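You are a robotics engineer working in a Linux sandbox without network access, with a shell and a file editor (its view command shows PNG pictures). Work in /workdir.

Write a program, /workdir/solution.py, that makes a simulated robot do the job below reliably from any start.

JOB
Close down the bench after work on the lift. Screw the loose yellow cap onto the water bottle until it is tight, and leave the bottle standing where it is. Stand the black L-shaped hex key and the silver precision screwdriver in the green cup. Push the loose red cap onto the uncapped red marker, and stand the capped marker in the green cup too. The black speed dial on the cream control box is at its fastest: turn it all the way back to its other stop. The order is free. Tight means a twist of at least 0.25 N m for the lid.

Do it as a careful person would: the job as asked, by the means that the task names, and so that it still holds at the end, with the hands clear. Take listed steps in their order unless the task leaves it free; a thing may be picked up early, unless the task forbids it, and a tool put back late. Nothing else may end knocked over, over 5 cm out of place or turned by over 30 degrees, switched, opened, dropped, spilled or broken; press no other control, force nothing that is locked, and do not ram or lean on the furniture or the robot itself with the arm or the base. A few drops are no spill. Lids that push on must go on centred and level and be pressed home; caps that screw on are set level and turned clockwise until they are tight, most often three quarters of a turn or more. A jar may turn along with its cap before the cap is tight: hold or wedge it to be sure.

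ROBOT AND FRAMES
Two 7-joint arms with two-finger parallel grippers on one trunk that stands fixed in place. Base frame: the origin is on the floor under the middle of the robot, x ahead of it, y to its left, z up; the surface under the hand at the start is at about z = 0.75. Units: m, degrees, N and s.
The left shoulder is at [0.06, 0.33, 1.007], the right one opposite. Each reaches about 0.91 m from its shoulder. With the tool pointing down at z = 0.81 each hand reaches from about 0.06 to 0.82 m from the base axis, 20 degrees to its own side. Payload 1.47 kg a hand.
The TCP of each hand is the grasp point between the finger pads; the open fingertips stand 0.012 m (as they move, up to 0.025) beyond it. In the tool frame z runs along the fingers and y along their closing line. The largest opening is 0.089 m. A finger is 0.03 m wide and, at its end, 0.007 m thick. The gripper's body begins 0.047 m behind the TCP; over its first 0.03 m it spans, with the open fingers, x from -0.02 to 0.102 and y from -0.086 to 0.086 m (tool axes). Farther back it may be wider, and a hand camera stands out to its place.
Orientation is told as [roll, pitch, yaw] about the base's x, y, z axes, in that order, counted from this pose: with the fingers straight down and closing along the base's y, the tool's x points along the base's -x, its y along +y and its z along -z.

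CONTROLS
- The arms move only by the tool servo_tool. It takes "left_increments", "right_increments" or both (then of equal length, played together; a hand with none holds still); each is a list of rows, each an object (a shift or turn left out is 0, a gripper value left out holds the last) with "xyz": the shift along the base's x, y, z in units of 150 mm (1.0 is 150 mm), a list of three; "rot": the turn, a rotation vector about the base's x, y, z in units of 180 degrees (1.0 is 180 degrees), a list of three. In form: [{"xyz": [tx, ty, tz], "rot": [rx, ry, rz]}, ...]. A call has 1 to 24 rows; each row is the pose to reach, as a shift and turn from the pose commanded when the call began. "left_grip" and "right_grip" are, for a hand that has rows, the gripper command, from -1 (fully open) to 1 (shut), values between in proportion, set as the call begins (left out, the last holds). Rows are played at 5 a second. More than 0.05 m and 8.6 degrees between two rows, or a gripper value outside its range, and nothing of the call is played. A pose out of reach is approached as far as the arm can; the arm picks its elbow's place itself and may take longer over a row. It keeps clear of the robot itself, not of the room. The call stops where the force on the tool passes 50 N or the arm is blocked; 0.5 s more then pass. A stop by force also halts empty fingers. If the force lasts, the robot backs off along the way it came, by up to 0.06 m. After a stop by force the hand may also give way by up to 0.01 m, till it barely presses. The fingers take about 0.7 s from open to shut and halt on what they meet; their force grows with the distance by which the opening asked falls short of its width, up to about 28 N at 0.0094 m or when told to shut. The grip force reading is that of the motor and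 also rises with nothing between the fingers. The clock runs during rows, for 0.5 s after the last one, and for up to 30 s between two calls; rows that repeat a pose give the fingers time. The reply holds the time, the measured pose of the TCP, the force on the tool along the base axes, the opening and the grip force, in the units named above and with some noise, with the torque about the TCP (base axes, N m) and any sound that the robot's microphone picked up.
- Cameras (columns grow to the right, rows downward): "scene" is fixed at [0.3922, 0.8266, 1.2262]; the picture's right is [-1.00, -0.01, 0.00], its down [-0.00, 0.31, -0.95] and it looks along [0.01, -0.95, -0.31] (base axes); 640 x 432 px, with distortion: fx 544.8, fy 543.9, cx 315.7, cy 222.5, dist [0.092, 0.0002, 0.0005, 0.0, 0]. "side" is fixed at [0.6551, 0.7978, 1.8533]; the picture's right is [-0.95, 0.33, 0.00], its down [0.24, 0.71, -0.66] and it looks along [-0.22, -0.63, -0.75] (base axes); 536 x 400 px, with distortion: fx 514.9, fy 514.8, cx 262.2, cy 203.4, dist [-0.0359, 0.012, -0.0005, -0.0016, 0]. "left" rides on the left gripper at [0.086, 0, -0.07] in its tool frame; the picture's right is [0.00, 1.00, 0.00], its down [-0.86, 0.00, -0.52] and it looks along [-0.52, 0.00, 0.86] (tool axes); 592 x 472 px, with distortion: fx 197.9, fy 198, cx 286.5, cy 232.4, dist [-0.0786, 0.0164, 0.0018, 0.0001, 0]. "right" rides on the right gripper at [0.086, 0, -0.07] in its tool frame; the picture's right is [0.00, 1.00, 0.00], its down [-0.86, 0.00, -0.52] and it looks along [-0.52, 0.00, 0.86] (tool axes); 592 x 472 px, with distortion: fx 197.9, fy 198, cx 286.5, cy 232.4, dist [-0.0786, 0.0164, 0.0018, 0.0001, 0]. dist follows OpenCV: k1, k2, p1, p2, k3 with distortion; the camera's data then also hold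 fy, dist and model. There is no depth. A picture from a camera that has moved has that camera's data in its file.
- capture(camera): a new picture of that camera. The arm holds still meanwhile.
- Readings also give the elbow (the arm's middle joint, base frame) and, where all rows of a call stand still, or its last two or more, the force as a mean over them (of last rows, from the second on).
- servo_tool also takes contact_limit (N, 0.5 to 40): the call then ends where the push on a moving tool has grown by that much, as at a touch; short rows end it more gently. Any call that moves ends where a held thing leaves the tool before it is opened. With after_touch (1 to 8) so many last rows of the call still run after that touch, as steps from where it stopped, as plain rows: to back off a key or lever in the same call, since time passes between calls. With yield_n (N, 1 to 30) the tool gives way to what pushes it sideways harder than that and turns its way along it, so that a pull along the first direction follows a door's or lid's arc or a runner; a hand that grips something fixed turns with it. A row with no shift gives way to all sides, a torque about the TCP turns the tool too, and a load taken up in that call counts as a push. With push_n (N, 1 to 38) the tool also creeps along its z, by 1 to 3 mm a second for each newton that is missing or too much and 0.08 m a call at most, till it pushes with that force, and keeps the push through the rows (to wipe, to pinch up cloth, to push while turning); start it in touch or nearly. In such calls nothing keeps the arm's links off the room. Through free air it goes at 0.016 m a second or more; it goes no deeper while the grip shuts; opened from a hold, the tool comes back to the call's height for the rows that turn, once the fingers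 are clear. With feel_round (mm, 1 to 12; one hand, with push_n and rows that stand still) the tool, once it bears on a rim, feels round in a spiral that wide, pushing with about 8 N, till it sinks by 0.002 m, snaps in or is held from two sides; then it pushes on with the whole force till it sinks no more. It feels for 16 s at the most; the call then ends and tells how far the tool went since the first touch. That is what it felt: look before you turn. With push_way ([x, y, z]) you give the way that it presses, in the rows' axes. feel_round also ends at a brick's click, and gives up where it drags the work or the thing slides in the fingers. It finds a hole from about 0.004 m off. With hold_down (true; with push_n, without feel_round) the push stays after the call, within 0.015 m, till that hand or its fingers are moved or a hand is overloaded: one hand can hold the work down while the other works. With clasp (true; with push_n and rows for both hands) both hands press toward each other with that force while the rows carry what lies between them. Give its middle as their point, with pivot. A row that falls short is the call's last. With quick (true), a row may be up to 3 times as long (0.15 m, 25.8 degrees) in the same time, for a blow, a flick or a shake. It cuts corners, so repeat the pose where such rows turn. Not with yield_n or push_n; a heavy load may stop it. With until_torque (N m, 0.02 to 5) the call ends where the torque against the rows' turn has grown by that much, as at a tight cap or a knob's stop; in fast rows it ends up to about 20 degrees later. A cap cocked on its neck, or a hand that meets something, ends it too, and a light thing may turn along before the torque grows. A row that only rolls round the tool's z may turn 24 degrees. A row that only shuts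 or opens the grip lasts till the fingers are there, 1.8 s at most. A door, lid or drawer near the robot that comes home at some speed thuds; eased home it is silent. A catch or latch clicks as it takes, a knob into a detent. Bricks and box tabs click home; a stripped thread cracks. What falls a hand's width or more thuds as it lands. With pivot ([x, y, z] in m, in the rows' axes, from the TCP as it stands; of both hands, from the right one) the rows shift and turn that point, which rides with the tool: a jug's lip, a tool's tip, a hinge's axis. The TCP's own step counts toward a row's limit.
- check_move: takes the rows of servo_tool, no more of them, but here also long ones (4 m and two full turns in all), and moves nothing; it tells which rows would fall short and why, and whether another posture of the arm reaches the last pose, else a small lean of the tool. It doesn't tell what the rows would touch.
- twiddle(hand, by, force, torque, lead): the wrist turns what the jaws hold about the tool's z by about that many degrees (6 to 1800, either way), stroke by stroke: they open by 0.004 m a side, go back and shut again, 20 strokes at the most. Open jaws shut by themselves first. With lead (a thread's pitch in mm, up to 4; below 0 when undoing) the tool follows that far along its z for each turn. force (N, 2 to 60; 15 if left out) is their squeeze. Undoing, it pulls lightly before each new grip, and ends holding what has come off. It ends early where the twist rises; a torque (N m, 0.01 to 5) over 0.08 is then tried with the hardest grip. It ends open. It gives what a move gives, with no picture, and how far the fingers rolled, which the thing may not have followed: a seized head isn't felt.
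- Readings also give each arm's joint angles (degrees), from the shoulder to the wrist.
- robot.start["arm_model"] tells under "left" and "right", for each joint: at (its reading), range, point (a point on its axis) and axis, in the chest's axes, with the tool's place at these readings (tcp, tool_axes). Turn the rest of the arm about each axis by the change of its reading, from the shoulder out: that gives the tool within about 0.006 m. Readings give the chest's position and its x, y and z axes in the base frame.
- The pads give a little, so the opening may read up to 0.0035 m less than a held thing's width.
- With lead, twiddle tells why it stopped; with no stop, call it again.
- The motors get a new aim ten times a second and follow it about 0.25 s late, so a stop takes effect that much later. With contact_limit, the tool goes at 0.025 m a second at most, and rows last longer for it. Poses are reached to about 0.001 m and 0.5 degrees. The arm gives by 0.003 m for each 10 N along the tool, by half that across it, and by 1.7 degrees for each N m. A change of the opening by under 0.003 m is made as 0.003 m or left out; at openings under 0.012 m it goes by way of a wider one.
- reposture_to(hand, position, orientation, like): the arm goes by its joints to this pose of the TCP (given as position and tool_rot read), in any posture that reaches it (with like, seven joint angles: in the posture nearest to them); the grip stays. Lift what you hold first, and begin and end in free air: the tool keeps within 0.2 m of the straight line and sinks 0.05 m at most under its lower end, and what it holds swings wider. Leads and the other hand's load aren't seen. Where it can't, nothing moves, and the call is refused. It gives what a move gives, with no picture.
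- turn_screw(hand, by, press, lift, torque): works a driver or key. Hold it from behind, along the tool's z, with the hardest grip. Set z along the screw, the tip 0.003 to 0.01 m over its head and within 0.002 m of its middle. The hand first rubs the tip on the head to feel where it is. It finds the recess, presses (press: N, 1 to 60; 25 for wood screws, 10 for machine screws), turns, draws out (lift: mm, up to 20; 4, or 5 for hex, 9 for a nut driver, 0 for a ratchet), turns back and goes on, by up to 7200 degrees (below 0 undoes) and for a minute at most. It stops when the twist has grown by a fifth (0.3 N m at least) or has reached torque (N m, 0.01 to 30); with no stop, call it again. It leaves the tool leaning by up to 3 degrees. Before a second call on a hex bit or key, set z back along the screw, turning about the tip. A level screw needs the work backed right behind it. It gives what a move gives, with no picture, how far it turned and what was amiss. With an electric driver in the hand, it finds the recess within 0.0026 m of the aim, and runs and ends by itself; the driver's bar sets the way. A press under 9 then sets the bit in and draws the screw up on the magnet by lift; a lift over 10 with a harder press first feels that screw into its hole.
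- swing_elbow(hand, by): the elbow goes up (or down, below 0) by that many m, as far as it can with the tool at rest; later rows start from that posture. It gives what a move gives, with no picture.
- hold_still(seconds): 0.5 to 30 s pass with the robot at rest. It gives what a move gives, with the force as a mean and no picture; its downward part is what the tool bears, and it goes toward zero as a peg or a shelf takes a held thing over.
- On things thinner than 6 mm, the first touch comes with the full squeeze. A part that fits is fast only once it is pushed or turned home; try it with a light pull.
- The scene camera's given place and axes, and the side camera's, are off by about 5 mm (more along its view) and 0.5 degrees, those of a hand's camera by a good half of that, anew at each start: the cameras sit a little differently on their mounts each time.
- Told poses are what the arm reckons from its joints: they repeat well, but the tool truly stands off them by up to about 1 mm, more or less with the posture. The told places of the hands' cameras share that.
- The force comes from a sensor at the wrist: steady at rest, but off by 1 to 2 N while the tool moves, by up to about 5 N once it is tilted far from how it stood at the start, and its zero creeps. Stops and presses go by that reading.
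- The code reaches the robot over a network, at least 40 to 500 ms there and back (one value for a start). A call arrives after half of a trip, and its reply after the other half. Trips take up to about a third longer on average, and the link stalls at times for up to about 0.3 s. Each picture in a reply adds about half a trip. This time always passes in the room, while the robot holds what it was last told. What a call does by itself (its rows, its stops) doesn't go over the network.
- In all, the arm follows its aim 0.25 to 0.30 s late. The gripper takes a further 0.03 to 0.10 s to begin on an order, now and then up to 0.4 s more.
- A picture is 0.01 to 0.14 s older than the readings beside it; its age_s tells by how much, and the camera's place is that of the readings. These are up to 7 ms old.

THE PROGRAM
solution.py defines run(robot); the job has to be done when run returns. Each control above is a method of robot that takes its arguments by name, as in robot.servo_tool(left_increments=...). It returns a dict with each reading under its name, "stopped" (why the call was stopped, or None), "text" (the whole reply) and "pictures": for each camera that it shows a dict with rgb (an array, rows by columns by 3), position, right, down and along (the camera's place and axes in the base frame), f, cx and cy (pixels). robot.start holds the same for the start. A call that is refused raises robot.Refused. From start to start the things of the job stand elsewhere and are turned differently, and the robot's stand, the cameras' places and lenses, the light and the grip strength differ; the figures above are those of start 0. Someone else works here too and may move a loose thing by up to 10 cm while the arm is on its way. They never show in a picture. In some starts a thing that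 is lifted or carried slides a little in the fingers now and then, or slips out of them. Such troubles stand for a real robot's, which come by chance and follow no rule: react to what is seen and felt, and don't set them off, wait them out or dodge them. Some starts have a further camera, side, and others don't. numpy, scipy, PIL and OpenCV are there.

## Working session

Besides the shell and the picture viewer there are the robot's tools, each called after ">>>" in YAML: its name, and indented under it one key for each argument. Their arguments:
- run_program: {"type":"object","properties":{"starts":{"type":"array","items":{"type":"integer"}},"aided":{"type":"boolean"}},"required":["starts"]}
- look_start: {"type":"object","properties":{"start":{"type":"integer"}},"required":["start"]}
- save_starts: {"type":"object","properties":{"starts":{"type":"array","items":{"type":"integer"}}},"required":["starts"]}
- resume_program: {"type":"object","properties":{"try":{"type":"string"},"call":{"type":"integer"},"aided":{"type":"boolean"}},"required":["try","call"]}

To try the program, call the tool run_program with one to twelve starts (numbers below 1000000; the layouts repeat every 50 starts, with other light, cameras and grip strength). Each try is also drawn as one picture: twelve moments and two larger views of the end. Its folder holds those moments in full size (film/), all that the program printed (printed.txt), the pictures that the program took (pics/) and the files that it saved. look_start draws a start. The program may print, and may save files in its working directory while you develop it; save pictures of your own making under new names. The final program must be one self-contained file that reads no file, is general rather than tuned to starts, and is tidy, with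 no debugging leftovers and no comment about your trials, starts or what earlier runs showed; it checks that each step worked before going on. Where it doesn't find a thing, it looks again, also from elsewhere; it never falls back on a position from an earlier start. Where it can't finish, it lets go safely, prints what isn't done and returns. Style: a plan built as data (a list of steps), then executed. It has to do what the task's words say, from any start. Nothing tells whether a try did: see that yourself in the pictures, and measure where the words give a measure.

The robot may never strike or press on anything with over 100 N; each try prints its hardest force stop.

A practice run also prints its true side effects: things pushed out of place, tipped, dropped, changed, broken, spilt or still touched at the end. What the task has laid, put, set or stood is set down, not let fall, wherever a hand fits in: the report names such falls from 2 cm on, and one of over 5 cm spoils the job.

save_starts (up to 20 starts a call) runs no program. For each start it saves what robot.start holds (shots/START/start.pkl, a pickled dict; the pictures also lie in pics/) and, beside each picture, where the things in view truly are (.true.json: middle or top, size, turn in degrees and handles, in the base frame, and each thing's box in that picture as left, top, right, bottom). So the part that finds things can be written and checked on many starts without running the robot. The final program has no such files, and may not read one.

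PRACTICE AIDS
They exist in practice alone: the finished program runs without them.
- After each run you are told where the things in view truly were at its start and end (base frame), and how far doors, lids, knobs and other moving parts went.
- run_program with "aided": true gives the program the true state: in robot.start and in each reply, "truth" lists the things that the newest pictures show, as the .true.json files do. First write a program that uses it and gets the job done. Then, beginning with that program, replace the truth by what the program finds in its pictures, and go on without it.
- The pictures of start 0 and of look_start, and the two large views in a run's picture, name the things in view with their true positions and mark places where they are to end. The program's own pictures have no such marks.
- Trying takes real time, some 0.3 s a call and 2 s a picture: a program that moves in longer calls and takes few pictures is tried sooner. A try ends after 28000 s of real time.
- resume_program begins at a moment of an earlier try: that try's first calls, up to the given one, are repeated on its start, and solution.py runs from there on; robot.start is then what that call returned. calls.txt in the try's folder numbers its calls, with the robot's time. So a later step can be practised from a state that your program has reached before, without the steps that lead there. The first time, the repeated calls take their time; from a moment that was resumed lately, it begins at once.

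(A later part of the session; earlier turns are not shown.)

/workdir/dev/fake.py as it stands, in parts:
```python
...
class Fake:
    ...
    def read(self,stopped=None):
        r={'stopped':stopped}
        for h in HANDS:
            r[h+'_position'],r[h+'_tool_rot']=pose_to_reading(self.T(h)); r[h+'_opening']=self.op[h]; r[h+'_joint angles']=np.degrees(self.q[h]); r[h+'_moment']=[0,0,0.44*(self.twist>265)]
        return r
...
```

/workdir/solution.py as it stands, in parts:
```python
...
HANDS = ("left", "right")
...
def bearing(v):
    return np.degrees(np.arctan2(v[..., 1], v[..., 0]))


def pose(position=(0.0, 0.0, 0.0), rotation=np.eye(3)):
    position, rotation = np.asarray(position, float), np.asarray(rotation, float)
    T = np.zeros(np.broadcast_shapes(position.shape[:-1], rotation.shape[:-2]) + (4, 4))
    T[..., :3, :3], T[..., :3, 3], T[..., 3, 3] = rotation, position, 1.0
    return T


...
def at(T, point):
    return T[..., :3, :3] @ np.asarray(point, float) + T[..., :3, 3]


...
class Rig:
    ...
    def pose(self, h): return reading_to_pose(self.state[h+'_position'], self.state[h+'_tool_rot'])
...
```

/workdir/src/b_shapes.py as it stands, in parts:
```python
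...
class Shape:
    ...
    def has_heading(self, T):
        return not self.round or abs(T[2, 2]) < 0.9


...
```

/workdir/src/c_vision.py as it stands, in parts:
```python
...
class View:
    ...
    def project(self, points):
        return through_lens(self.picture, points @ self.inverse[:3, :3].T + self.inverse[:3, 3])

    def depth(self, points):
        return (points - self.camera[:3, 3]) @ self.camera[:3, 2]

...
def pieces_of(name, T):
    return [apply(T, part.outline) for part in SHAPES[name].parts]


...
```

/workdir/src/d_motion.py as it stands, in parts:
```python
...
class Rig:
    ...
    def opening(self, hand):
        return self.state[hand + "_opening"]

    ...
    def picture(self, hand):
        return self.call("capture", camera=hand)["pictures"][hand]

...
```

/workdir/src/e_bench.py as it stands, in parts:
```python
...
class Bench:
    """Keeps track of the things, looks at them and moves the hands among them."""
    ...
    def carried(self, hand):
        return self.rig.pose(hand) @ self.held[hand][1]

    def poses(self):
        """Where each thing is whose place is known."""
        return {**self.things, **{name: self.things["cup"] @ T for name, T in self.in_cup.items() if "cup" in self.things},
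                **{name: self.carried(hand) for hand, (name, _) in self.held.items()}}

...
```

```bash
cd /workdir; cat > dev/debug.py <<'E'


# ================================================================ DEV ONLY
import pickle as _pk, time as _time, functools as _ft, traceback as _tb
_D = dict(n=0, truth={}, job=None, depth=0, t0=_time.time(), ncall=0, pend=[])
_TN = {'cup': 'plastic cup', 'bottle': 'water bottle', 'closed bottle': 'water bottle', 'box': 'speed dial', 'lid': 'lid',
       'marker': 'permanent marker', 'capped marker': 'permanent marker', 'cap': 'marker cap',
       'screwdriver': 'precision screwdriver', 'key': 'hex key'}
_log = open('log.txt', 'w')
def _p(*a):
    j = _D['job']; t = j.rig.state.get('t', 0) if j else 0
    print('%3d %5.0f' % (_D['ncall'], t), ' ' * _D['depth'] + ' '.join(str(x) for x in a), file=_log, flush=True)
def _r(v, k=1000, d=1): return np.round(np.asarray(v, float) * k, d).tolist()
def _centre(name, T):
    if name == 'box': return at(T, (0, -0.0027, 0.054))
    if name == 'capped marker': return at(T, (0, 0, 0.059))
    if name in ('bottle', 'closed bottle'): return at(T, (0, 0, 0.1065))
    return at(T, SHAPES[name].middle)
def _err(name, T):
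    t = _D['truth'].get(_TN[name])
    if T is None: return 'None (true %s)' % (t and t['centre'])
    s = 'at %s' % _r(_centre(name, T), 1000, 0)
    if t:
        s += ' err %s' % _r(_centre(name, T) - t['centre'])
        if name == 'box': s += ' head %.1f dialyaw %s' % (bearing(T[:3, 0]), t['yaw'])
        elif SHAPES[name].has_heading(T) and abs(T[2, 2]) < 0.3:
            s += ' dyaw %.1f' % ((bearing(T[:3, 2]) - t['yaw'] - {'key': 180, 'screwdriver': 0}.get(name, 90) + 180) % 360 - 180)
        else: s += ' tilt %.0f/%s' % (np.degrees(np.arccos(min(1, abs(T[2, 2])))), t['tilt'])
    return s
def _flush():
    j = _D['job']
    for n, view in _D['pend']:
        im = cv2.resize(view.rgb.astype(np.uint8)[..., ::-1], None, fx=2, fy=2, interpolation=cv2.INTER_CUBIC)
        for name, T in j.poses().items():
            for piece in pieces_of(name, T):
                if view.depth(piece).min() > 0.01:
                    h = cv2.convexHull(np.round(np.clip(view.project(piece) * 2 + 0.5, -4000, 4000) * 16).astype(np.int32))
                    cv2.polylines(im, [h], True, (255, 0, 255), 1, cv2.LINE_AA, 4)
        cv2.imwrite('o%03d.jpg' % n, im, [cv2.IMWRITE_JPEG_QUALITY, 85])
    _D['pend'] = []
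_call = Rig.call
def _call2(self, name, **k):
    if name != 'capture' and _D['job'] and _D['pend']: _flush()
    before = {h: self.pose(h) for h in HANDS}
    _D['ncall'] += 1
    r = _call(self, name, **k)
    for t in r.get('truth', []) if name == 'capture' else []: _D['truth'][t['name']] = t
    if name == 'servo_tool':
        h = 'left' if 'left_increments' in k else 'right'
        opts = {a: b for a, b in k.items() if 'increments' not in a}
        if r['stopped'] or r.get('heard') or 'out of reach' in r['text'] or set(opts) - {'contact_limit', h + '_grip'} or opts.get(h + '_grip') == 1:
            _p('  .', h[0], len(k[h + '_increments']), 'rows', {a: np.round(b, 2).tolist() for a, b in opts.items()}, '->', _r(self.pose(h)[:3, 3]), 'op', _r(self.opening(h)),
               'F', r[h + '_ft_force'], 'M', r[h + '_moment'], str(r['stopped'])[:40], r.get('heard', ''), [str(v)[:110] for a, v in r.items() if 'out of reach' in a])
    return r
Rig.call = _call2
def _wrap(cls, name, after=None, enter=True):
    f = getattr(cls, name)
    def w(s, *a, **k):
        _D['job'] = s
        if enter: _p(name, *[x for x in a if isinstance(x, (str, float))])
        _D['depth'] += enter
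        try: r = f(s, *a, **k)
        except Trouble as e:
            if enter: _p('TROUBLE', e)
            raise
        finally: _D['depth'] -= enter
        if after: after(s, r, *a)
        return r
    setattr(cls, name, w)
_stance = Bench.stance
def _stance2(s, hand, picture):
    r = _stance(s, hand, picture); n = picture['n'] = _D['ncall'] + (900 if _D['ncall'] == 0 and hand == 'right' else 0)
    d = {k: v for k, v in s.__dict__.items() if k not in ('rig', 'first_pictures', 'first_stances', 'spots')}
    _pk.dump(dict(job=d, state={k: v for k, v in s.rig.state.items() if k not in ('pictures', 'text')}, stance=r, truth=dict(_D['truth'])), open('s%03d.pkl' % n, 'wb'))
    return r
Bench.stance = _stance2
_wrap(Bench, 'view', lambda s, v, h, p, *a: _D['pend'].append((p['n'], v)), False)
def _after_survey(s, r):
    for n in s.loose: _p('  found', n, _err(n, s.poses().get(n)))
    _p('  clutter', len(s.clutter), 'top', np.round(s.top, 2).tolist()); _pk.dump(s.clutter, open('clutter.pkl', 'wb'))
_wrap(Bench, 'survey', _after_survey)
_wrap(Bench, 'refit', lambda s, r, n, v: _p('refit', n, _err(n, r)), False)
_wrap(Job, 'refit_bottle', lambda s, r, v: _p('neck', _err('bottle', r)), False)
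_wrap(Bench, 'refit_load', lambda s, r, h, *a: _p('load', s.held[h][0], 'match %.2f' % r, _err(s.held[h][0], s.carried(h)), 'grip', _r(s.held[h][1][:3, 3]), _r(s.held[h][1][:3, 2], 1, 2)), False)
_wrap(Bench, 'go', lambda s, r, h, g, *a: r is None and _p('NO ROUTE', h, len(g)), False)
_wrap(Job, 'read_dial', lambda s, r, h: _p('dial', r, s.dial), False)
_wrap(Job, 'aim_cap', lambda s, r, *a: _p('aim moved %.1f' % (1e3 * r)), False)
_wrap(Job, 'find_in_cup', lambda s, r, n, *a: _p('in cup', n, _err(n, None if r is None else s.things['cup'] @ r)), False)
_wrap(Job, 'screw_lid', lambda s, r, h: _p('sunk', r))
for _n in ('take', 'close_in', 'set_down', 'close_bottle', 'hold_bottle', 'seat_lid', 'turn_dial', 'cap_marker', 'push_cap', 'keep_capped_marker',
           'stand_in_cup', 'aim_over_cup', 'check_in_cup', 'recover', 'let_go', 'withdraw'):
    if hasattr(Job, _n): _wrap(Job, _n)
_run = run
def run(robot):
    try: _run(robot)
    except Exception:
        _p(_tb.format_exc()); print(_tb.format_exc()[-900:])
    _flush(); _p('END wall %.0f cpu %.0f' % (_time.time() - _D['t0'], _time.process_time()))
E
cat > build.sh <<'E'
#!/bin/bash
# build.sh [dev]
cd /workdir; cat src/[a-z]_*.py > solution.py; [ "$1" = dev ] && cat dev/debug.py >> solution.py; python -c "import ast;ast.parse(open('solution.py').read())"
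E
chmod +x build.sh; ./build.sh dev; sleep 200; cat dev/f1.txt dev/f2.txt
```

```text
3 34s 142c 1452r lid:r0/39 hold:l-112 dial:l24,0 dial:r34,0 key:l3/34 RELAY key:l47/30 cup:l25/9 mark:r8/29 cap:l0/16 cup:l5/13 scre:r38/33 NOWATCH cup:r38/13
4 31s 126c 1346r lid:r0/39 hold:l-96 dial:l22,13 key:l54/9 cup:l27/10 mark:r10/18 cap:l0/40 cup:l5/14 scre:r9/15 cup:r85/17
5 38s 139c 1478r lid:r0/39 hold:l36 dial:l24,0 dial:r27,7 key:l1/34 RELAY key:r47/30 cup:r31/9 mark:r8/27 cap:l0/40 cup:l5/14 scre:l25/35 cup:l69/15
6 36s 150c 1454r lid:r0/36 hold:l-22 dial:l24,8 dial:r27,0 key:l1/34 RELAY key:r1/34 RELAY key:r47/23 cup:r30/9 mark:r5/34 cap:l0/40 cup:l5/14 scre:l33/34 cup:l65/14
7 30s 125c 1306r lid:r0/39 hold:l-112 dial:l18,0 dial:r29,2 key:l39/15 cup:l41/7 mark:r10/35 cap:l12/40 cup:l17/15 scre:l5/15 cup:l82/14
8 31s 132c 1426r lid:r0/39 hold:l-112 dial:l18,0 dial:r18,0 key:l49/29 cup:l32/9 mark:r3/32 cap:l1/40 cup:l3/14 scre:r31/18 cup:r63/16
9 34s 141c 1449r lid:r0/33 hold:l-112 dial:l18,0 dial:r18,0 key:r6/23 RELAY key:r47/30 cup:r31/9 mark:r4/34 cap:l3/22 cup:l3/14 scre:r29/35 cup:r58/15
19 204s 111c 1127r lid:r0/39 hold:l-112 dial:l22,13 key:l1/34 RELAY key:l46/30 cup:l26/9 mark:r8/35 cap:l0/40 cup:l5/14
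     stand the screwdriver in the cup: found no way to pick up the screwdriver
     NOT done: stand the screwdriver in the cup
```

>>> run_program:
  starts: [0]
  aided: true

```text
start 0: the program ran to its end; ended at 28 s after 10 calls; force stops 0; side effects: none; picture: runs/010_start0/film.png
truly, at the start (base frame, m): water bottle middle [0.534, -0.026, 0.856], turned 8.0 degrees; hex key middle [0.342, 0.097, 0.752], turned 86.0 degrees; plastic cup middle [0.439, -0.018, 0.8], turned 14.0 degrees; permanent marker middle [0.449, 0.1, 0.759], turned -90.0 degrees; precision screwdriver middle [0.409, -0.152, 0.759], turned -161.0 degrees; speed dial middle [0.742, 0.097, 0.804], turned to 70.0 degrees (shut 0.0, open 70.0); marker cap middle [0.37, 0.261, 0.773], turned -90.0 degrees; usb stick middle [0.614, -0.017, 0.754], turned -20.0 degrees; lid middle [0.65, -0.1, 0.756], turned -90.0 degrees
truly, at the end (base frame, m): water bottle middle [0.534, -0.026, 0.856], turned 8.0 degrees; hex key middle [0.342, 0.097, 0.752], turned 86.0 degrees; plastic cup middle [0.439, -0.018, 0.8], turned 14.0 degrees; permanent marker middle [0.449, 0.1, 0.759], turned -90.0 degrees; precision screwdriver middle [0.409, -0.152, 0.759], turned -161.0 degrees; speed dial middle [0.742, 0.097, 0.804], turned to 70.0 degrees (shut 0.0, open 70.0); lid middle [0.65, -0.1, 0.756], turned -90.0 degrees; down button middle [0.738, 0.173, 0.798], slid to -0.0 (shut 0.0, open 0.003); short test block middle [0.65, 0.3, 0.787], turned -93.0 degrees; probe button middle [0.741, 0.14, 0.798], slid to -0.0 (shut 0.0, open 0.003); power switch middle [0.742, 0.218, 0.798], turned to 20.0 degrees (shut 0.0, open 20.0); usb stick middle [0.614, -0.017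, 0.754], turned -20.0 degrees; up button middle [0.766, 0.176, 0.798], slid to -0.0 (shut 0.0, open 0.003); cycle button middle [0.77, 0.143, 0.798], slid to -0.0 (shut 0.0, open 0.003); marker cap middle [0.37, 0.261, 0.773], turned -90.0 degrees; emergency stop middle [0.801, 0.103, 0.815], slid to 0.0 (shut 0.0, open 0.007)
truly, parts that move: speed dial turns from 0 (shut) to 70 (open) degrees: 70 at the start, 70 to 70 on the way, 70 at the end; power switch turns from 0 (shut) to 20 (open) degrees: 20 at the start, 20 to 20 on the way, 20 at the end; down button slides from 0 (shut) to 3 (open) mm: -0 at the start, -0 to -0 on the way, -0 at the end; probe button slides from 0 (shut) to 3 (open) mm: -0 at the start, -0 to -0 on the way, -0 at the end; up button slides from 0 (shut) to 3 (open) mm: -0 at the start, -0 to -0 on the way, -0 at the end; ctrl key slides from 0 (shut) to 2 (open) mm: -0 at the start, -0 to -0 on the way, -0 at the end; backtick key slides from 0 (shut) to 2 (open) mm: -0 at the start, -0 to -0 on the way, -0 at the end; tab key slides from 0 (shut) to 2 (open) mm: -0 at the start, -0 to -0 on the way, -0 at the end
Traceback (most recent call last):
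  File "solution.py", line 1786, in run
    try: _run(robot)
         ~~~~^^^^^^^
  File "solution.py", line 1678, in run
    attempt("look over the bench", job.survey)
    ~~~~~~~^^^^^^^^^^^^^^^^^^^^^^^^^^^^^^^^^^^
  File "solution.py", line 1669, in attempt
    action(*arguments)
    ~~~~~~^^^^^^^^^^^^
  File "solution.py", line 1758, in w
    if after: after(s, r, *a)
              ~~~~~^^^^^^^^^^
  File "solution.py", line 1770, in _after_survey
    for n in s.loose: _p('  found', n, _err(n, s.poses().get(n)))
                                       ~~~~^^^^^^^^^^^^^^^^^^^^^
  File "solution.py", line 1716, in _err
    if name == 'box': s += ' head %.1f dialyaw %s' % (bearing(T[:3, 0]), t['yaw'])
                                                                         ~^^^^^^^
KeyError: 'yaw'
```

```bash
cd /workdir; sed -i "s/(bearing(T\[:3, 0\]), t\['yaw'\])/(bearing(T[:3, 0]), {a: b for a, b in t.items() if a not in ('name', 'centre', 'size', 'box', 'foot_top_z')})/; s/t\['tilt'\])/t.get('tilt'))/" dev/debug.py; ./build.sh dev; cat runs/010_start0/log.txt | head -30; cat dev/f1.txt dev/f2.txt | tail -32; ps aux | grep fake | head
```

```text
  0     0 survey
 10    28   found cup at [442.0, -17.0, 800.0] err [3.3, 1.5, 0.0] tilt 0/0
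 10    28 Traceback (most recent call last):
  File "solution.py", line 1786, in run
    try: _run(robot)
         ~~~~^^^^^^^
  File "solution.py", line 1678, in run
    attempt("look over the bench", job.survey)
    ~~~~~~~^^^^^^^^^^^^^^^^^^^^^^^^^^^^^^^^^^^
  File "solution.py", line 1669, in attempt
    action(*arguments)
    ~~~~~~^^^^^^^^^^^^
  File "solution.py", line 1758, in w
    if after: after(s, r, *a)
              ~~~~~^^^^^^^^^^
  File "solution.py", line 1770, in _after_survey
    for n in s.loose: _p('  found', n, _err(n, s.poses().get(n)))
                                       ~~~~^^^^^^^^^^^^^^^^^^^^^
  File "solution.py", line 1716, in _err
    if name == 'box': s += ' head %.1f dialyaw %s' % (bearing(T[:3, 0]), t['yaw'])
                                                                         ~^^^^^^^
KeyError: 'yaw'

 10    28 END wall 40 cpu 13
6 36s 150c 1454r lid:r0/36 hold:l-22 dial:l24,8 dial:r27,0 key:l1/34 RELAY key:r1/34 RELAY key:r47/23 cup:r30/9 mark:r5/34 cap:l0/40 cup:l5/14 scre:l33/34 cup:l65/14
7 30s 125c 1306r lid:r0/39 hold:l-112 dial:l18,0 dial:r29,2 key:l39/15 cup:l41/7 mark:r10/35 cap:l12/40 cup:l17/15 scre:l5/15 cup:l82/14
8 31s 132c 1426r lid:r0/39 hold:l-112 dial:l18,0 dial:r18,0 key:l49/29 cup:l32/9 mark:r3/32 cap:l1/40 cup:l3/14 scre:r31/18 cup:r63/16
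9 34s 141c 1449r lid:r0/33 hold:l-112 dial:l18,0 dial:r18,0 key:r6/23 RELAY key:r47/30 cup:r31/9 mark:r4/34 cap:l3/22 cup:l3/14 scre:r29/35 cup:r58/15
10 32s 128c 1385r lid:r0/39 hold:l36 dial:l19,0 key:l48/29 cup:l25/10 mark:r10/25 cap:l0/37 cup:l5/14 scre:r25/35 cup:r68/14
11 28s 130c 1355r lid:r0/39 hold:l-112 dial:l24,8 dial:r27,0 key:r36/12 cup:r41/5 mark:r5/14 cap:l5/5 cup:l2/15 scre:r45/31 cup:r46/15
12 38s 138c 1431r lid:r0/39 hold:l36 dial:l24,0 dial:r27,7 key:r15/15 RELAY key:r47/19 cup:r33/9 mark:r8/28 cap:l0/20 cup:l5/14 scre:l0/14 cup:l94/17
13 28s 125c 1373r lid:r0/39 hold:l8 dial:l24,8 dial:r27,0 key:l47/30 cup:l26/10 mark:r5/20 cap:l0/30 cup:l5/14 scre:r33/34 cup:r60/14
14 37s 144c 1466r lid:r0/39 hold:l5 dial:l18,0 dial:r29,2 key:r1/34 RELAY key:r43/16 cup:r35/8 mark:r40/9 cap:l13/40 cup:l18/14 scre:l0/34 cup:l96/16
15 30s 127c 1344r lid:r0/39 hold:l-128 dial:l18,0 dial:r18,0 key:r47/30 cup:r26/10 mark:r3/27 cap:l1/40 cup:l3/14 scre:r35/34 cup:r58/16
16 32s 125c 1308r lid:r0/39 hold:l-112 dial:l22,13 key:r36/14 cup:r37/7 mark:r10/35 cap:l0/38 cup:l5/14 scre:l31/23 cup:l63/15
19 204s 111c 1127r lid:r0/39 hold:l-112 dial:l22,13 key:l1/34 RELAY key:l46/30 cup:l26/9 mark:r8/35 cap:l0/40 cup:l5/14
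     stand the screwdriver in the cup: found no way to pick up the screwdriver
     NOT done: stand the screwdriver in the cup
20 125s 299c 2495r lid:r0/39 hold:l11 dial:l24,0 dial:r34,0 mark:r9/35 cap:l0/40 cup:l5/14 scre:l3/34 RELAY scre:l11/35 cup:l76/15 key:l1/34 RELAY key:l0/34 RELAY key:l0/34 RELAY key:l0/34 RELAY key:l0/34 RELAY key:l1/34 RELAY key:l0/34 RELAY key:l1/34 RELAY key:l0/34 RELAY key:l0/33 RELAY key:l3/34 RELAY key:l0/33 RELAY key:l0/34 RELAY key:l1/34 RELAY key:l1/34 RELAY
     stand the hex key in the cup: found no way to pick up the key
     NOT done: stand the hex key in the cup
21 42s 167c 1707r lid:r0/39 hold:l34 dial:l24,0 dial:r29,2 key:l1/33 RELAY key:l1/34 RELAY key:l47/24 cup:l30/8 mark:r11/14 RELAY mark:r10/35 cap:l0/40 cup:l5/14 scre:r30/35 cup:r62/14
22 61s 97c 993r lid:l16/40 hold:r112 dial:l24,0 dial:r34,0 dial:l24,0 dial:r30,2 dial:l24,0 dial:r30,3 key:r45/28 NOWATCH cup:r34/9 mark:r10/22 RELAY scre:r1/34 NOWATCH cup:r88/21 dial:l24,0 dial:r34,0 dial:l25,0 dial:r34,0 dial:l24,0 dial:r30,3 mark:r11/35 RELAY
        SHORT left [   9.    9.    9.  103.   -1.   68. -183.] ['close_bottle', 'w', 'screw_lid', 'play', 'play']
     turn the speed dial to slow: the dial did not get to its slow stop
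     push the cap onto the marker: found no way to pick up the cap
     NOT done: turn the speed dial to slow
     NOT done: push the cap onto the marker
     NOT done: stand the marker in the cup
23 41s 141c 1495r lid:r0/39 hold:l-112 dial:l22,13 key:r0/28 RELAY key:l50/28 cup:l24/4 mark:r8/35 cap:l0/15 cup:l5/14 scre:l27/35 cup:l67/17
24 24s 127c 1322r lid:r0/39 hold:l-128 dial:l24,0 dial:r34,0 key:r36/33 cup:r37/8 mark:r10/35 cap:l0/27 cup:l5/14 scre:l1/14 cup:l93/13
25 27s 129c 1382r lid:r0/39 hold:l41 dial:l24,8 key:l48/17 cup:l25/10 mark:r44/4 cap:l0/40 cup:l5/14 scre:r33/34 cup:r62/15
26 61s 193c 1814r lid:r0/39 hold:l27 dial:l24,0 dial:r29,2 key:r19/36 RELAY key:l1/34 RELAY key:l0/33 RELAY key:l1/34 RELAY key:l0/33 RELAY key:l1/34 RELAY key:l52/16 cup:l23/10 mark:r44/14 cap:l0/27 NOWATCH cup:l5/14 scre:r29/35 NOWATCH cup:r66/15
     stand the hex key in the cup: found no way to pick up the key
27 40s 128c 1359r lid:r0/39 hold:l-112 dial:l18,0 dial:r22,0 key:r47/30 cup:r33/9 mark:r7/17 cap:l9/24 cup:l5/15 scre:r0/33 cup:r96/15
28 31s 153c 1548r lid:r0/39 hold:l19 dial:r32,8 key:l3/34 RELAY key:r46/30 RELAY key:r44/31 cup:r32/5 mark:r9/22 cap:l0/40 cup:l5/14 scre:r28/35 cup:r64/15
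agent     2422  0.0  0.0   7696  3220 ?        S    07:53   0:00 timeout 900 python dev/fake.py range(19,30)
agent     2504  0.0  0.0   4320  2688 ?        S    08:04   0:00 grep fake
```

```bash
pkill -f fake.py; echo ok
```

```text
ok
```

>>> run_program:
  starts: [0]
  aided: true

```text
start 0: the program ran to its end; ended at 727 s after 327 calls; force stops 0; side effects: water/cap on the floor; picture: runs/011_start0/film.png
truly, at the start (base frame, m): water bottle middle [0.534, -0.026, 0.856], turned 8.0 degrees; hex key middle [0.342, 0.097, 0.752], turned 86.0 degrees; plastic cup middle [0.439, -0.018, 0.8], turned 14.0 degrees; permanent marker middle [0.449, 0.1, 0.759], turned -90.0 degrees; precision screwdriver middle [0.409, -0.152, 0.759], turned -161.0 degrees; speed dial middle [0.742, 0.097, 0.804], turned to 70.0 degrees (shut 0.0, open 70.0); marker cap middle [0.37, 0.261, 0.773], turned -90.0 degrees; usb stick middle [0.614, -0.017, 0.754], turned -20.0 degrees; lid middle [0.65, -0.1, 0.756], turned -90.0 degrees
truly, at the end (base frame, m): water bottle middle [0.546, -0.058, 0.856], turned -47.0 degrees; hex key middle [0.424, -0.025, 0.8], turned 44.0 degrees; plastic cup middle [0.439, -0.018, 0.8], turned 14.0 degrees; permanent marker middle [0.441, -0.006, 0.813], turned -166.0 degrees; precision screwdriver middle [0.419, -0.029, 0.836], turned 33.0 degrees; speed dial middle [0.743, 0.097, 0.804], turned to -0.0 degrees (shut 0.0, open 70.0); network plug tab middle [0.434, -0.559, 0.77], turned to -0.0 degrees (shut 0.0, open 14.0); ctrl key middle [0.43, -0.601, 0.774], slid to -0.0 (shut 0.0, open 0.002); network plug middle [0.434, -0.558, 0.762], turned -174.0 degrees; fn key middle [0.432, -0.622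, 0.774], slid to -0.0 (shut 0.0, open 0.002); shift key middle [0.449, -0.608, 0.774], slid to -0.0 (shut 0.0, open 0.002); super key middle [0.434, -0.64, 0.774], slid to -0.0 (shut 0.0, open 0.002); caps key middle [0.467, -0.601, 0.774], slid to -0.0 (shut 0.0, open 0.002); z key middle [0.452, -0.638, 0.774], slid to -0.0 (shut 0.0, open 0.002); alt key middle [0.436, -0.659, 0.774], slid to -0.0 (shut 0.0, open 0.002); tab key middle [0.485, -0.597, 0.774], slid to -0.0 (shut 0.0, open 0.002)
truly, parts that move: speed dial turns from 0 (shut) to 70 (open) degrees: 70 at the start, -0 to 70 on the way, -0 at the end; power switch turns from 0 (shut) to 20 (open) degrees: 20 at the start, 20 to 20 on the way, 20 at the end; down button slides from 0 (shut) to 3 (open) mm: -0 at the start, -0 to -0 on the way, -0 at the end; probe button slides from 0 (shut) to 3 (open) mm: -0 at the start, -0 to -0 on the way, -0 at the end; up button slides from 0 (shut) to 3 (open) mm: -0 at the start, -0 to -0 on the way, -0 at the end; ctrl key slides from 0 (shut) to 2 (open) mm: -0 at the start, -0 to -0 on the way, -0 at the end; backtick key slides from 0 (shut) to 2 (open) mm: -0 at the start, -0 to -0 on the way, -0 at the end; tab key slides from 0 (shut) to 2 (open) mm: -0 at the start, -0 to -0 on the way, -0 at the end
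screw the lid onto the bottle: the lid is not on the neck
screw the lid onto the bottle: the right hand did not get through: stopped in row 12 (right hand): the held thing left the tool; the commanded pose is now the measured one
screw the lid onto the bottle: the lid is not to be seen
stand the hex key in the cup: found no way to pick up the key
stand the hex key in the cup: found no way to pick up the key
push the cap onto the marker: the cap does not go home
screw the lid onto the bottle: the lid is not to be seen
screw the lid onto the bottle: the lid is not to be seen
screw the lid onto the bottle: the lid is not to be seen
NOT done: screw the lid onto the bottle
done: turn the speed dial to slow
done: stand the hex key in the cup
done: push the cap onto the marker
done: stand the marker in the cup
done: stand the screwdriver in the cup
```

```bash
cd /workdir; cut -c1-230 runs/011_start0/log.txt | head -150
```

```text
  0     0 survey
 10    28   found cup at [442.0, -17.0, 800.0] err [3.3, 1.3, 0.0] tilt 0/0
 10    28   found box at [746.0, 96.0, 804.0] err [3.9, -1.0, -0.0] head 6.1 dialyaw {'handles': [[0.742, 0.097, 0.81]], 'moves': 'turns', 'axis': [0.0, 0.0, -1.0], 'pivot': [0.742, 0.097, 0.796], 'now': 70.0, 'shut_open': [0.0, 7
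 10    28   found bottle at [531.0, -24.0, 856.0] err [-2.6, 2.4, 0.5] tilt 0/0
 10    28   found marker at [450.0, 98.0, 759.0] err [1.1, -1.6, 0.0] dyaw 0.8
 10    28   found lid at [651.0, -99.0, 756.0] err [0.9, 0.9, 0.5] tilt 0/0
 10    28   found cap at [371.0, 260.0, 773.0] err [0.6, -1.2, 0.0] tilt 0/0
 10    28   found screwdriver at [409.0, -154.0, 759.0] err [0.1, -2.4, -0.2] dyaw 0.9
 10    28   found key at [343.0, 95.0, 753.0] err [1.2, -2.3, 0.8] dyaw -0.1
 10    28   clutter 7619 top [[0.31, 0.89], [0.3, 0.85], [0.3, -0.6], [0.94, -1.0], [1.2, -1.0], [1.2, 0.58], [1.08, 0.88], [1.02, 0.9], [0.73, 0.9]]
 10    28 close_bottle
 10    28  take lid
 12    44   close_in right lid
 13    44    refit lid at [650.0, -100.0, 756.0] err [0.5, -0.2, 0.5] tilt 0/0
 16    49    refit lid at [650.0, -100.0, 756.0] err [0.5, -0.4, 0.5] tilt 0/0
 19    54     . r 1 rows {'right_grip': 1.0} -> [649.6, -100.0, 778.5] op 31.2 F [-0.4, 0.0, 0.3] M [0.0, -0.07, 0.01] None  []
 21    60  hold_bottle left
 23    66   refit bottle at [535.0, -24.0, 856.0] err [1.2, 2.4, 0.5] tilt 0/0
 23    66   neck at [535.0, -24.0, 856.0] err [1.2, 2.4, 0.5] tilt 0/0
 26    72   neck at [538.0, -20.0, 856.0] err [4.5, 5.9, 0.5] tilt 0/0
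 29    80     . l 1 rows {'left_grip': 1.0} -> [534.4, -24.9, 875.4] op 58.7 F [0.1, -1.1, 2.6] M [-0.05, 0.01, -0.05] None  []
 29    80  seat_lid right
 33    89   neck at [538.0, -21.0, 856.0] err [3.5, 5.1, 0.5] tilt 0/0
 33    89   load lid match 0.76 at [544.0, -23.0, 982.0] err [5.6, -4.0, -7.9] tilt 1/0 grip [-4.9, -0.0, 35.3] [-0.01, -0.0, -1.0]
 36    91   neck at [537.0, -21.0, 856.0] err [3.3, 5.1, 0.5] tilt 0/0
 36    91   load lid match 0.76 at [535.0, -20.0, 977.0] err [3.7, -2.5, -2.9] tilt 4/0 grip [-1.3, -0.0, 30.9] [-0.09, -0.0, -1.0]
 39    93   neck at [537.0, -21.0, 856.0] err [3.3, 5.1, 0.5] tilt 0/0
 39    93   load lid match 0.54 at [541.0, -23.0, 968.0] err [7.0, -4.6, -7.3] tilt 5/5 grip [-5.2, 0.0, 35.9] [0.01, 0.0, -1.0]
 41    98     . r 14 rows {'contact_limit': 3.0} -> [532.9, -18.3, 991.4] op 31.2 F [-0.3, -0.5, 0.9] M [0.06, -0.04, 0.01] stopped in row 13 (right hand): the forc  []
 42    99     . r 1 rows {'right_grip': 0.03} -> [532.9, -18.4, 991.4] op 43.5 F [-0.3, -0.4, 0.4] M [0.05, -0.05, 0.01] None thud []
 42    99  screw_lid right
 43   103     . r 13 rows {'right_grip': 0.01} -> [537.3, -20.6, 1010.7] op 43.5 F [-0.2, -0.2, 0.3] M [0.03, -0.03, 0.0] None thud, thud []
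 45   107     . r 1 rows {'right_grip': 1.0} -> [538.4, -23.0, 986.1] op 23.2 F [1.8, -2.4, 1.3] M [-0.02, -0.04, 0.12] None  []
 45   107   TROUBLE the lid is not on the neck
 45   107  TROUBLE the lid is not on the neck
 45   107 recover
 47   110 close_bottle
 47   110  take lid
 47   110   survey
 47   110    NO ROUTE left 1
 48   114      . r 24 rows {} -> [527.3, -97.1, 1043.8] op 0.0 F [-0.1, -0.5, 0.5] M [0.06, -0.03, 0.01] stopped in row 12 (right hand): the held  []
 48   114    TROUBLE the right hand did not get through: stopped in row 12 (right hand): the held thing left the tool; the commanded pose is now the measured one
 48   114   TROUBLE the right hand did not get through: stopped in row 12 (right hand): the held thing left the tool; the commanded pose is now the measured one
 48   114  TROUBLE the right hand did not get through: stopped in row 12 (right hand): the held thing left the tool; the commanded pose is now the measured one
 48   114 recover
 48   114 close_bottle
 48   114  take lid
 48   114   survey
 53   130     found cup at [442.0, -17.0, 800.0] err [3.3, 1.3, 0.0] tilt 0/0
 53   130     found box at [746.0, 96.0, 804.0] err [3.9, -1.0, -0.0] head 6.1 dialyaw {'handles': [[0.742, 0.097, 0.81]], 'moves': 'turns', 'axis': [0.0, 0.0, -1.0], 'pivot': [0.742, 0.097, 0.796], 'now': 70.0, 'shut_open': [0.0,
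 53   130     found bottle at [537.0, -21.0, 856.0] err [-8.7, 37.1, 0.5] tilt 0/0
 53   130     found marker at [450.0, 98.0, 759.0] err [1.1, -1.6, 0.0] dyaw 0.8
 53   130     found cap at [371.0, 260.0, 773.0] err [0.6, -1.2, 0.0] tilt 0/0
 53   130     found screwdriver at [409.0, -154.0, 759.0] err [0.1, -2.4, -0.2] dyaw 0.9
 53   130     found key at [343.0, 95.0, 753.0] err [1.2, -2.3, 0.8] dyaw -0.1
 53   130     clutter 7619 top [[0.31, 0.89], [0.3, 0.85], [0.3, -0.6], [0.94, -1.0], [1.2, -1.0], [1.2, 0.58], [1.08, 0.88], [1.02, 0.9], [0.73, 0.9]]
 53   130   TROUBLE the lid is not to be seen
 53   130  TROUBLE the lid is not to be seen
 53   130 recover
 53   130 let_go
 53   130 turn_dial
 56   139  refit box None (true [0.742, 0.097, 0.804])
 56   139  dial False -35.0
 56   139  survey
 60   148    found cup at [442.0, -17.0, 800.0] err [3.3, 1.3, 0.0] tilt 0/0
 60   148    found box at [746.0, 95.0, 804.0] err [3.6, -1.9, -0.0] head 6.0 dialyaw {'handles': [[0.742, 0.097, 0.81]], 'moves': 'turns', 'axis': [0.0, 0.0, -1.0], 'pivot': [0.742, 0.097, 0.796], 'now': 70.0, 'shut_open': [0.0, 
 60   148    found bottle at [537.0, -21.0, 856.0] err [-8.7, 37.1, 0.5] tilt 0/0
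 60   148    found marker at [450.0, 98.0, 759.0] err [1.1, -1.6, 0.0] dyaw 0.8
 60   148    found cap at [371.0, 260.0, 773.0] err [0.6, -1.2, 0.0] tilt 0/0
 60   148    found screwdriver at [409.0, -154.0, 759.0] err [0.1, -2.4, -0.2] dyaw 0.9
 60   148    found key at [343.0, 95.0, 753.0] err [1.2, -2.3, 0.8] dyaw -0.1
 60   148    clutter 7619 top [[0.31, 0.89], [0.3, 0.85], [0.3, -0.6], [0.94, -1.0], [1.2, -1.0], [1.2, 0.58], [1.08, 0.88], [1.02, 0.9], [0.73, 0.9]]
 63   158  refit box at [742.0, 95.0, 804.0] err [0.5, -1.6, -0.0] head 6.2 dialyaw {'handles': [[0.742, 0.097, 0.81]], 'moves': 'turns', 'axis': [0.0, 0.0, -1.0], 'pivot': [0.742, 0.097, 0.796], 'now': 70.0, 'shut_open': [0.0, 70
 63   158  dial True -34.0
 67   168    . l 21 rows {'until_torque': 0.3} -> [745.7, 100.5, 831.4] op 9.7 F [0.2, 0.0, -0.1] M [-0.03, -0.05, -0.25] stopped in row 21 (left hand): the torqu click []
 71   172  refit box at [743.0, 95.0, 804.0] err [-0.0, -2.2, -0.0] head 7.0 dialyaw {'handles': [[0.743, 0.097, 0.81]], 'moves': 'turns', 'axis': [0.0, 0.0, -1.0], 'pivot': [0.743, 0.097, 0.796], 'now': -0.0, 'shut_open': [0.0, 7
 71   172  dial True 34.0
 71   172 stand_in_cup key
 71   172  take key
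 74   187   close_in right key
 75   187    refit key at [342.0, 95.0, 753.0] err [-0.1, -1.6, 0.8] dyaw -0.2
 78   192    refit key at [342.0, 94.0, 753.0] err [0.5, -2.5, 0.8] dyaw -0.1
 80   196      . r 10 rows {'contact_limit': 4.0} -> [353.3, 49.0, 780.4] op 22.0 F [0.2, -0.3, 0.3] M [0.0, 0.04, 0.03] stopped in row 10 (right hand): the forc  []
 81   197     . r 1 rows {'right_grip': 1.0} -> [354.3, 49.6, 783.3] op 0.0 F [-0.9, -2.3, 9.1] M [-0.01, 0.07, 0.06] None  []
 84   204   close_in right key
 85   204    refit key at [350.0, 92.0, 753.0] err [-0.0, -1.9, 0.8] dyaw -0.2
 86   206   take key
 88   214    close_in right key
 89   214     refit key at [351.0, 93.0, 753.0] err [1.3, -1.4, 0.8] dyaw -0.3
 92   218     refit key None (true [0.364, 0.189, 0.753])
 93   220    survey
 97   227      found cup at [442.0, -17.0, 800.0] err [3.3, 1.3, 0.0] tilt 0/0
 97   227      found box at [743.0, 95.0, 804.0] err [-0.0, -2.2, -0.0] head 7.0 dialyaw {'handles': [[0.743, 0.097, 0.81]], 'moves': 'turns', 'axis': [0.0, 0.0, -1.0], 'pivot': [0.743, 0.097, 0.796], 'now': -0.0, 'shut_open': [0.
 97   227      found bottle at [537.0, -21.0, 856.0] err [-8.7, 37.1, 0.5] tilt 0/0
 97   227      found marker at [450.0, 98.0, 759.0] err [1.1, -1.6, 0.0] dyaw 0.8
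 97   227      found cap at [371.0, 260.0, 773.0] err [0.6, -1.2, 0.0] tilt 0/0
 97   227      found screwdriver at [409.0, -154.0, 759.0] err [0.1, -2.4, -0.2] dyaw 0.9
 97   227      found key at [364.0, 190.0, 753.0] err [0.2, -1.0, 0.8] dyaw 0.6
 97   227      clutter 7619 top [[0.31, 0.89], [0.3, 0.85], [0.3, -0.6], [0.94, -1.0], [1.2, -1.0], [1.2, 0.58], [1.08, 0.88], [1.02, 0.9], [0.73, 0.9]]
100   242    close_in right key
101   242     refit key at [365.0, 190.0, 753.0] err [0.7, -0.7, 0.8] dyaw -0.3
104   247     refit key at [365.0, 190.0, 753.0] err [1.4, -1.4, 0.8] dyaw -0.4
106   251       . r 10 rows {'contact_limit': 4.0} -> [380.9, 188.1, 777.1] op 22.0 F [0.1, -0.3, 0.8] M [0.03, 0.01, 0.02] stopped in row 10 (right hand): the forc  []
107   252      . r 1 rows {'right_grip': 1.0} -> [382.1, 189.2, 780.8] op 0.0 F [0.8, 0.0, 5.6] M [-0.04, 0.05, 0.02] None  []
110   258    close_in right key
111   258     refit key at [355.0, 173.0, 753.0] err [0.4, -18.4, 0.8] dyaw 179.9
114   268    close_in right key
115   268     refit key at [356.0, 191.0, 753.0] err [0.7, 0.5, 0.8] dyaw -0.1
117   273    close_in right key
118   273     refit key at [355.0, 191.0, 753.0] err [0.4, 0.3, 0.8] dyaw 0.1
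121   278     refit key at [355.0, 192.0, 753.0] err [0.4, 0.8, 0.8] dyaw 0.2
123   282       . r 10 rows {'contact_limit': 4.0} -> [371.1, 188.1, 777.7] op 22.0 F [0.1, -0.4, 1.1] M [0.09, 0.05, 0.01] stopped in row 10 (right hand): the forc  []
124   284      . r 1 rows {'right_grip': 1.0} -> [371.9, 189.2, 781.1] op 0.0 F [0.2, -0.5, 6.2] M [0.14, 0.08, 0.01] None  []
126   286    TROUBLE found no way to pick up the key
126   286   TROUBLE found no way to pick up the key
126   286  TROUBLE found no way to pick up the key
126   286 recover
126   286 stand_in_cup key
126   286  take key
128   296   close_in right key
129   296    refit key at [344.0, 186.0, 753.0] err [-0.1, -5.4, 0.8] dyaw 179.5
130   298   take key
131   303    close_in right key
132   303     refit key at [345.0, 190.0, 753.0] err [0.6, -1.3, 0.8] dyaw -1.6
134   307    close_in right key
135   307     refit key at [345.0, 189.0, 753.0] err [0.5, -1.5, 0.8] dyaw -1.4
138   312     refit key at [345.0, 190.0, 753.0] err [0.5, -1.4, 0.8] dyaw -0.9
140   316       . r 10 rows {'contact_limit': 4.0} -> [360.1, 187.4, 776.9] op 22.0 F [0.0, -0.7, 1.0] M [0.07, 0.04, 0.01] stopped in row 10 (right hand): the forc  []
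141   317      . r 1 rows {'right_grip': 1.0} -> [361.7, 188.4, 780.9] op 0.0 F [1.1, 0.1, 5.9] M [-0.01, 0.0, 0.02] None  []
144   323    close_in right key
145   323     refit key at [334.0, 191.0, 753.0] err [-0.1, -0.7, 0.8] dyaw -0.2
148   328     refit key at [335.0, 191.0, 753.0] err [0.6, -1.2, 0.8] dyaw 0.0
151   333      . r 1 rows {'right_grip': 1.0} -> [352.1, 189.2, 780.9] op 0.0 F [0.3, -0.6, 7.6] M [-0.03, 0.02, 0.01] None  []
154   339    close_in right key
155   339     refit key at [324.0, 177.0, 753.0] err [-2.1, -18.4, 0.8] dyaw 179.6
157   344    close_in right key
158   344     refit key at [327.0, 194.0, 753.0] err [0.5, -1.3, 0.8] dyaw -0.2
159   346    TROUBLE found no way to pick up the key
159   346   TROUBLE found no way to pick up the key
159   346  TROUBLE found no way to pick up the key
159   346 recover
159   346 stand_in_cup key
159   346  take key
160   352   close_in right key
161   352    refit key at [326.0, 192.0, 753.0] err [0.4, -2.6, 0.8] dyaw 0.0
164   357    refit key at [327.0, 192.0, 753.0] err [0.6, -2.5, 0.8] dyaw 0.0
167   362     . r 1 rows {'right_grip': 1.0} -> [333.4, 142.5, 779.0] op 5.5 F [-0.2, -0.1, 2.9] M [0.01, 0.13, 0.12] None  []
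168   364  aim_over_cup right
173   377   refit cup at [439.0, -17.0, 800.0] err [0.3, 0.7, 0.0] tilt 0/0
173   377   load key match 0.71 at [433.0, -28.0, 918.0] err [0.1, -0.7, 1.1] tilt 17/75 grip [43.4, 0.0, 87.9] [-0.66, 0.0, -0.75]
```

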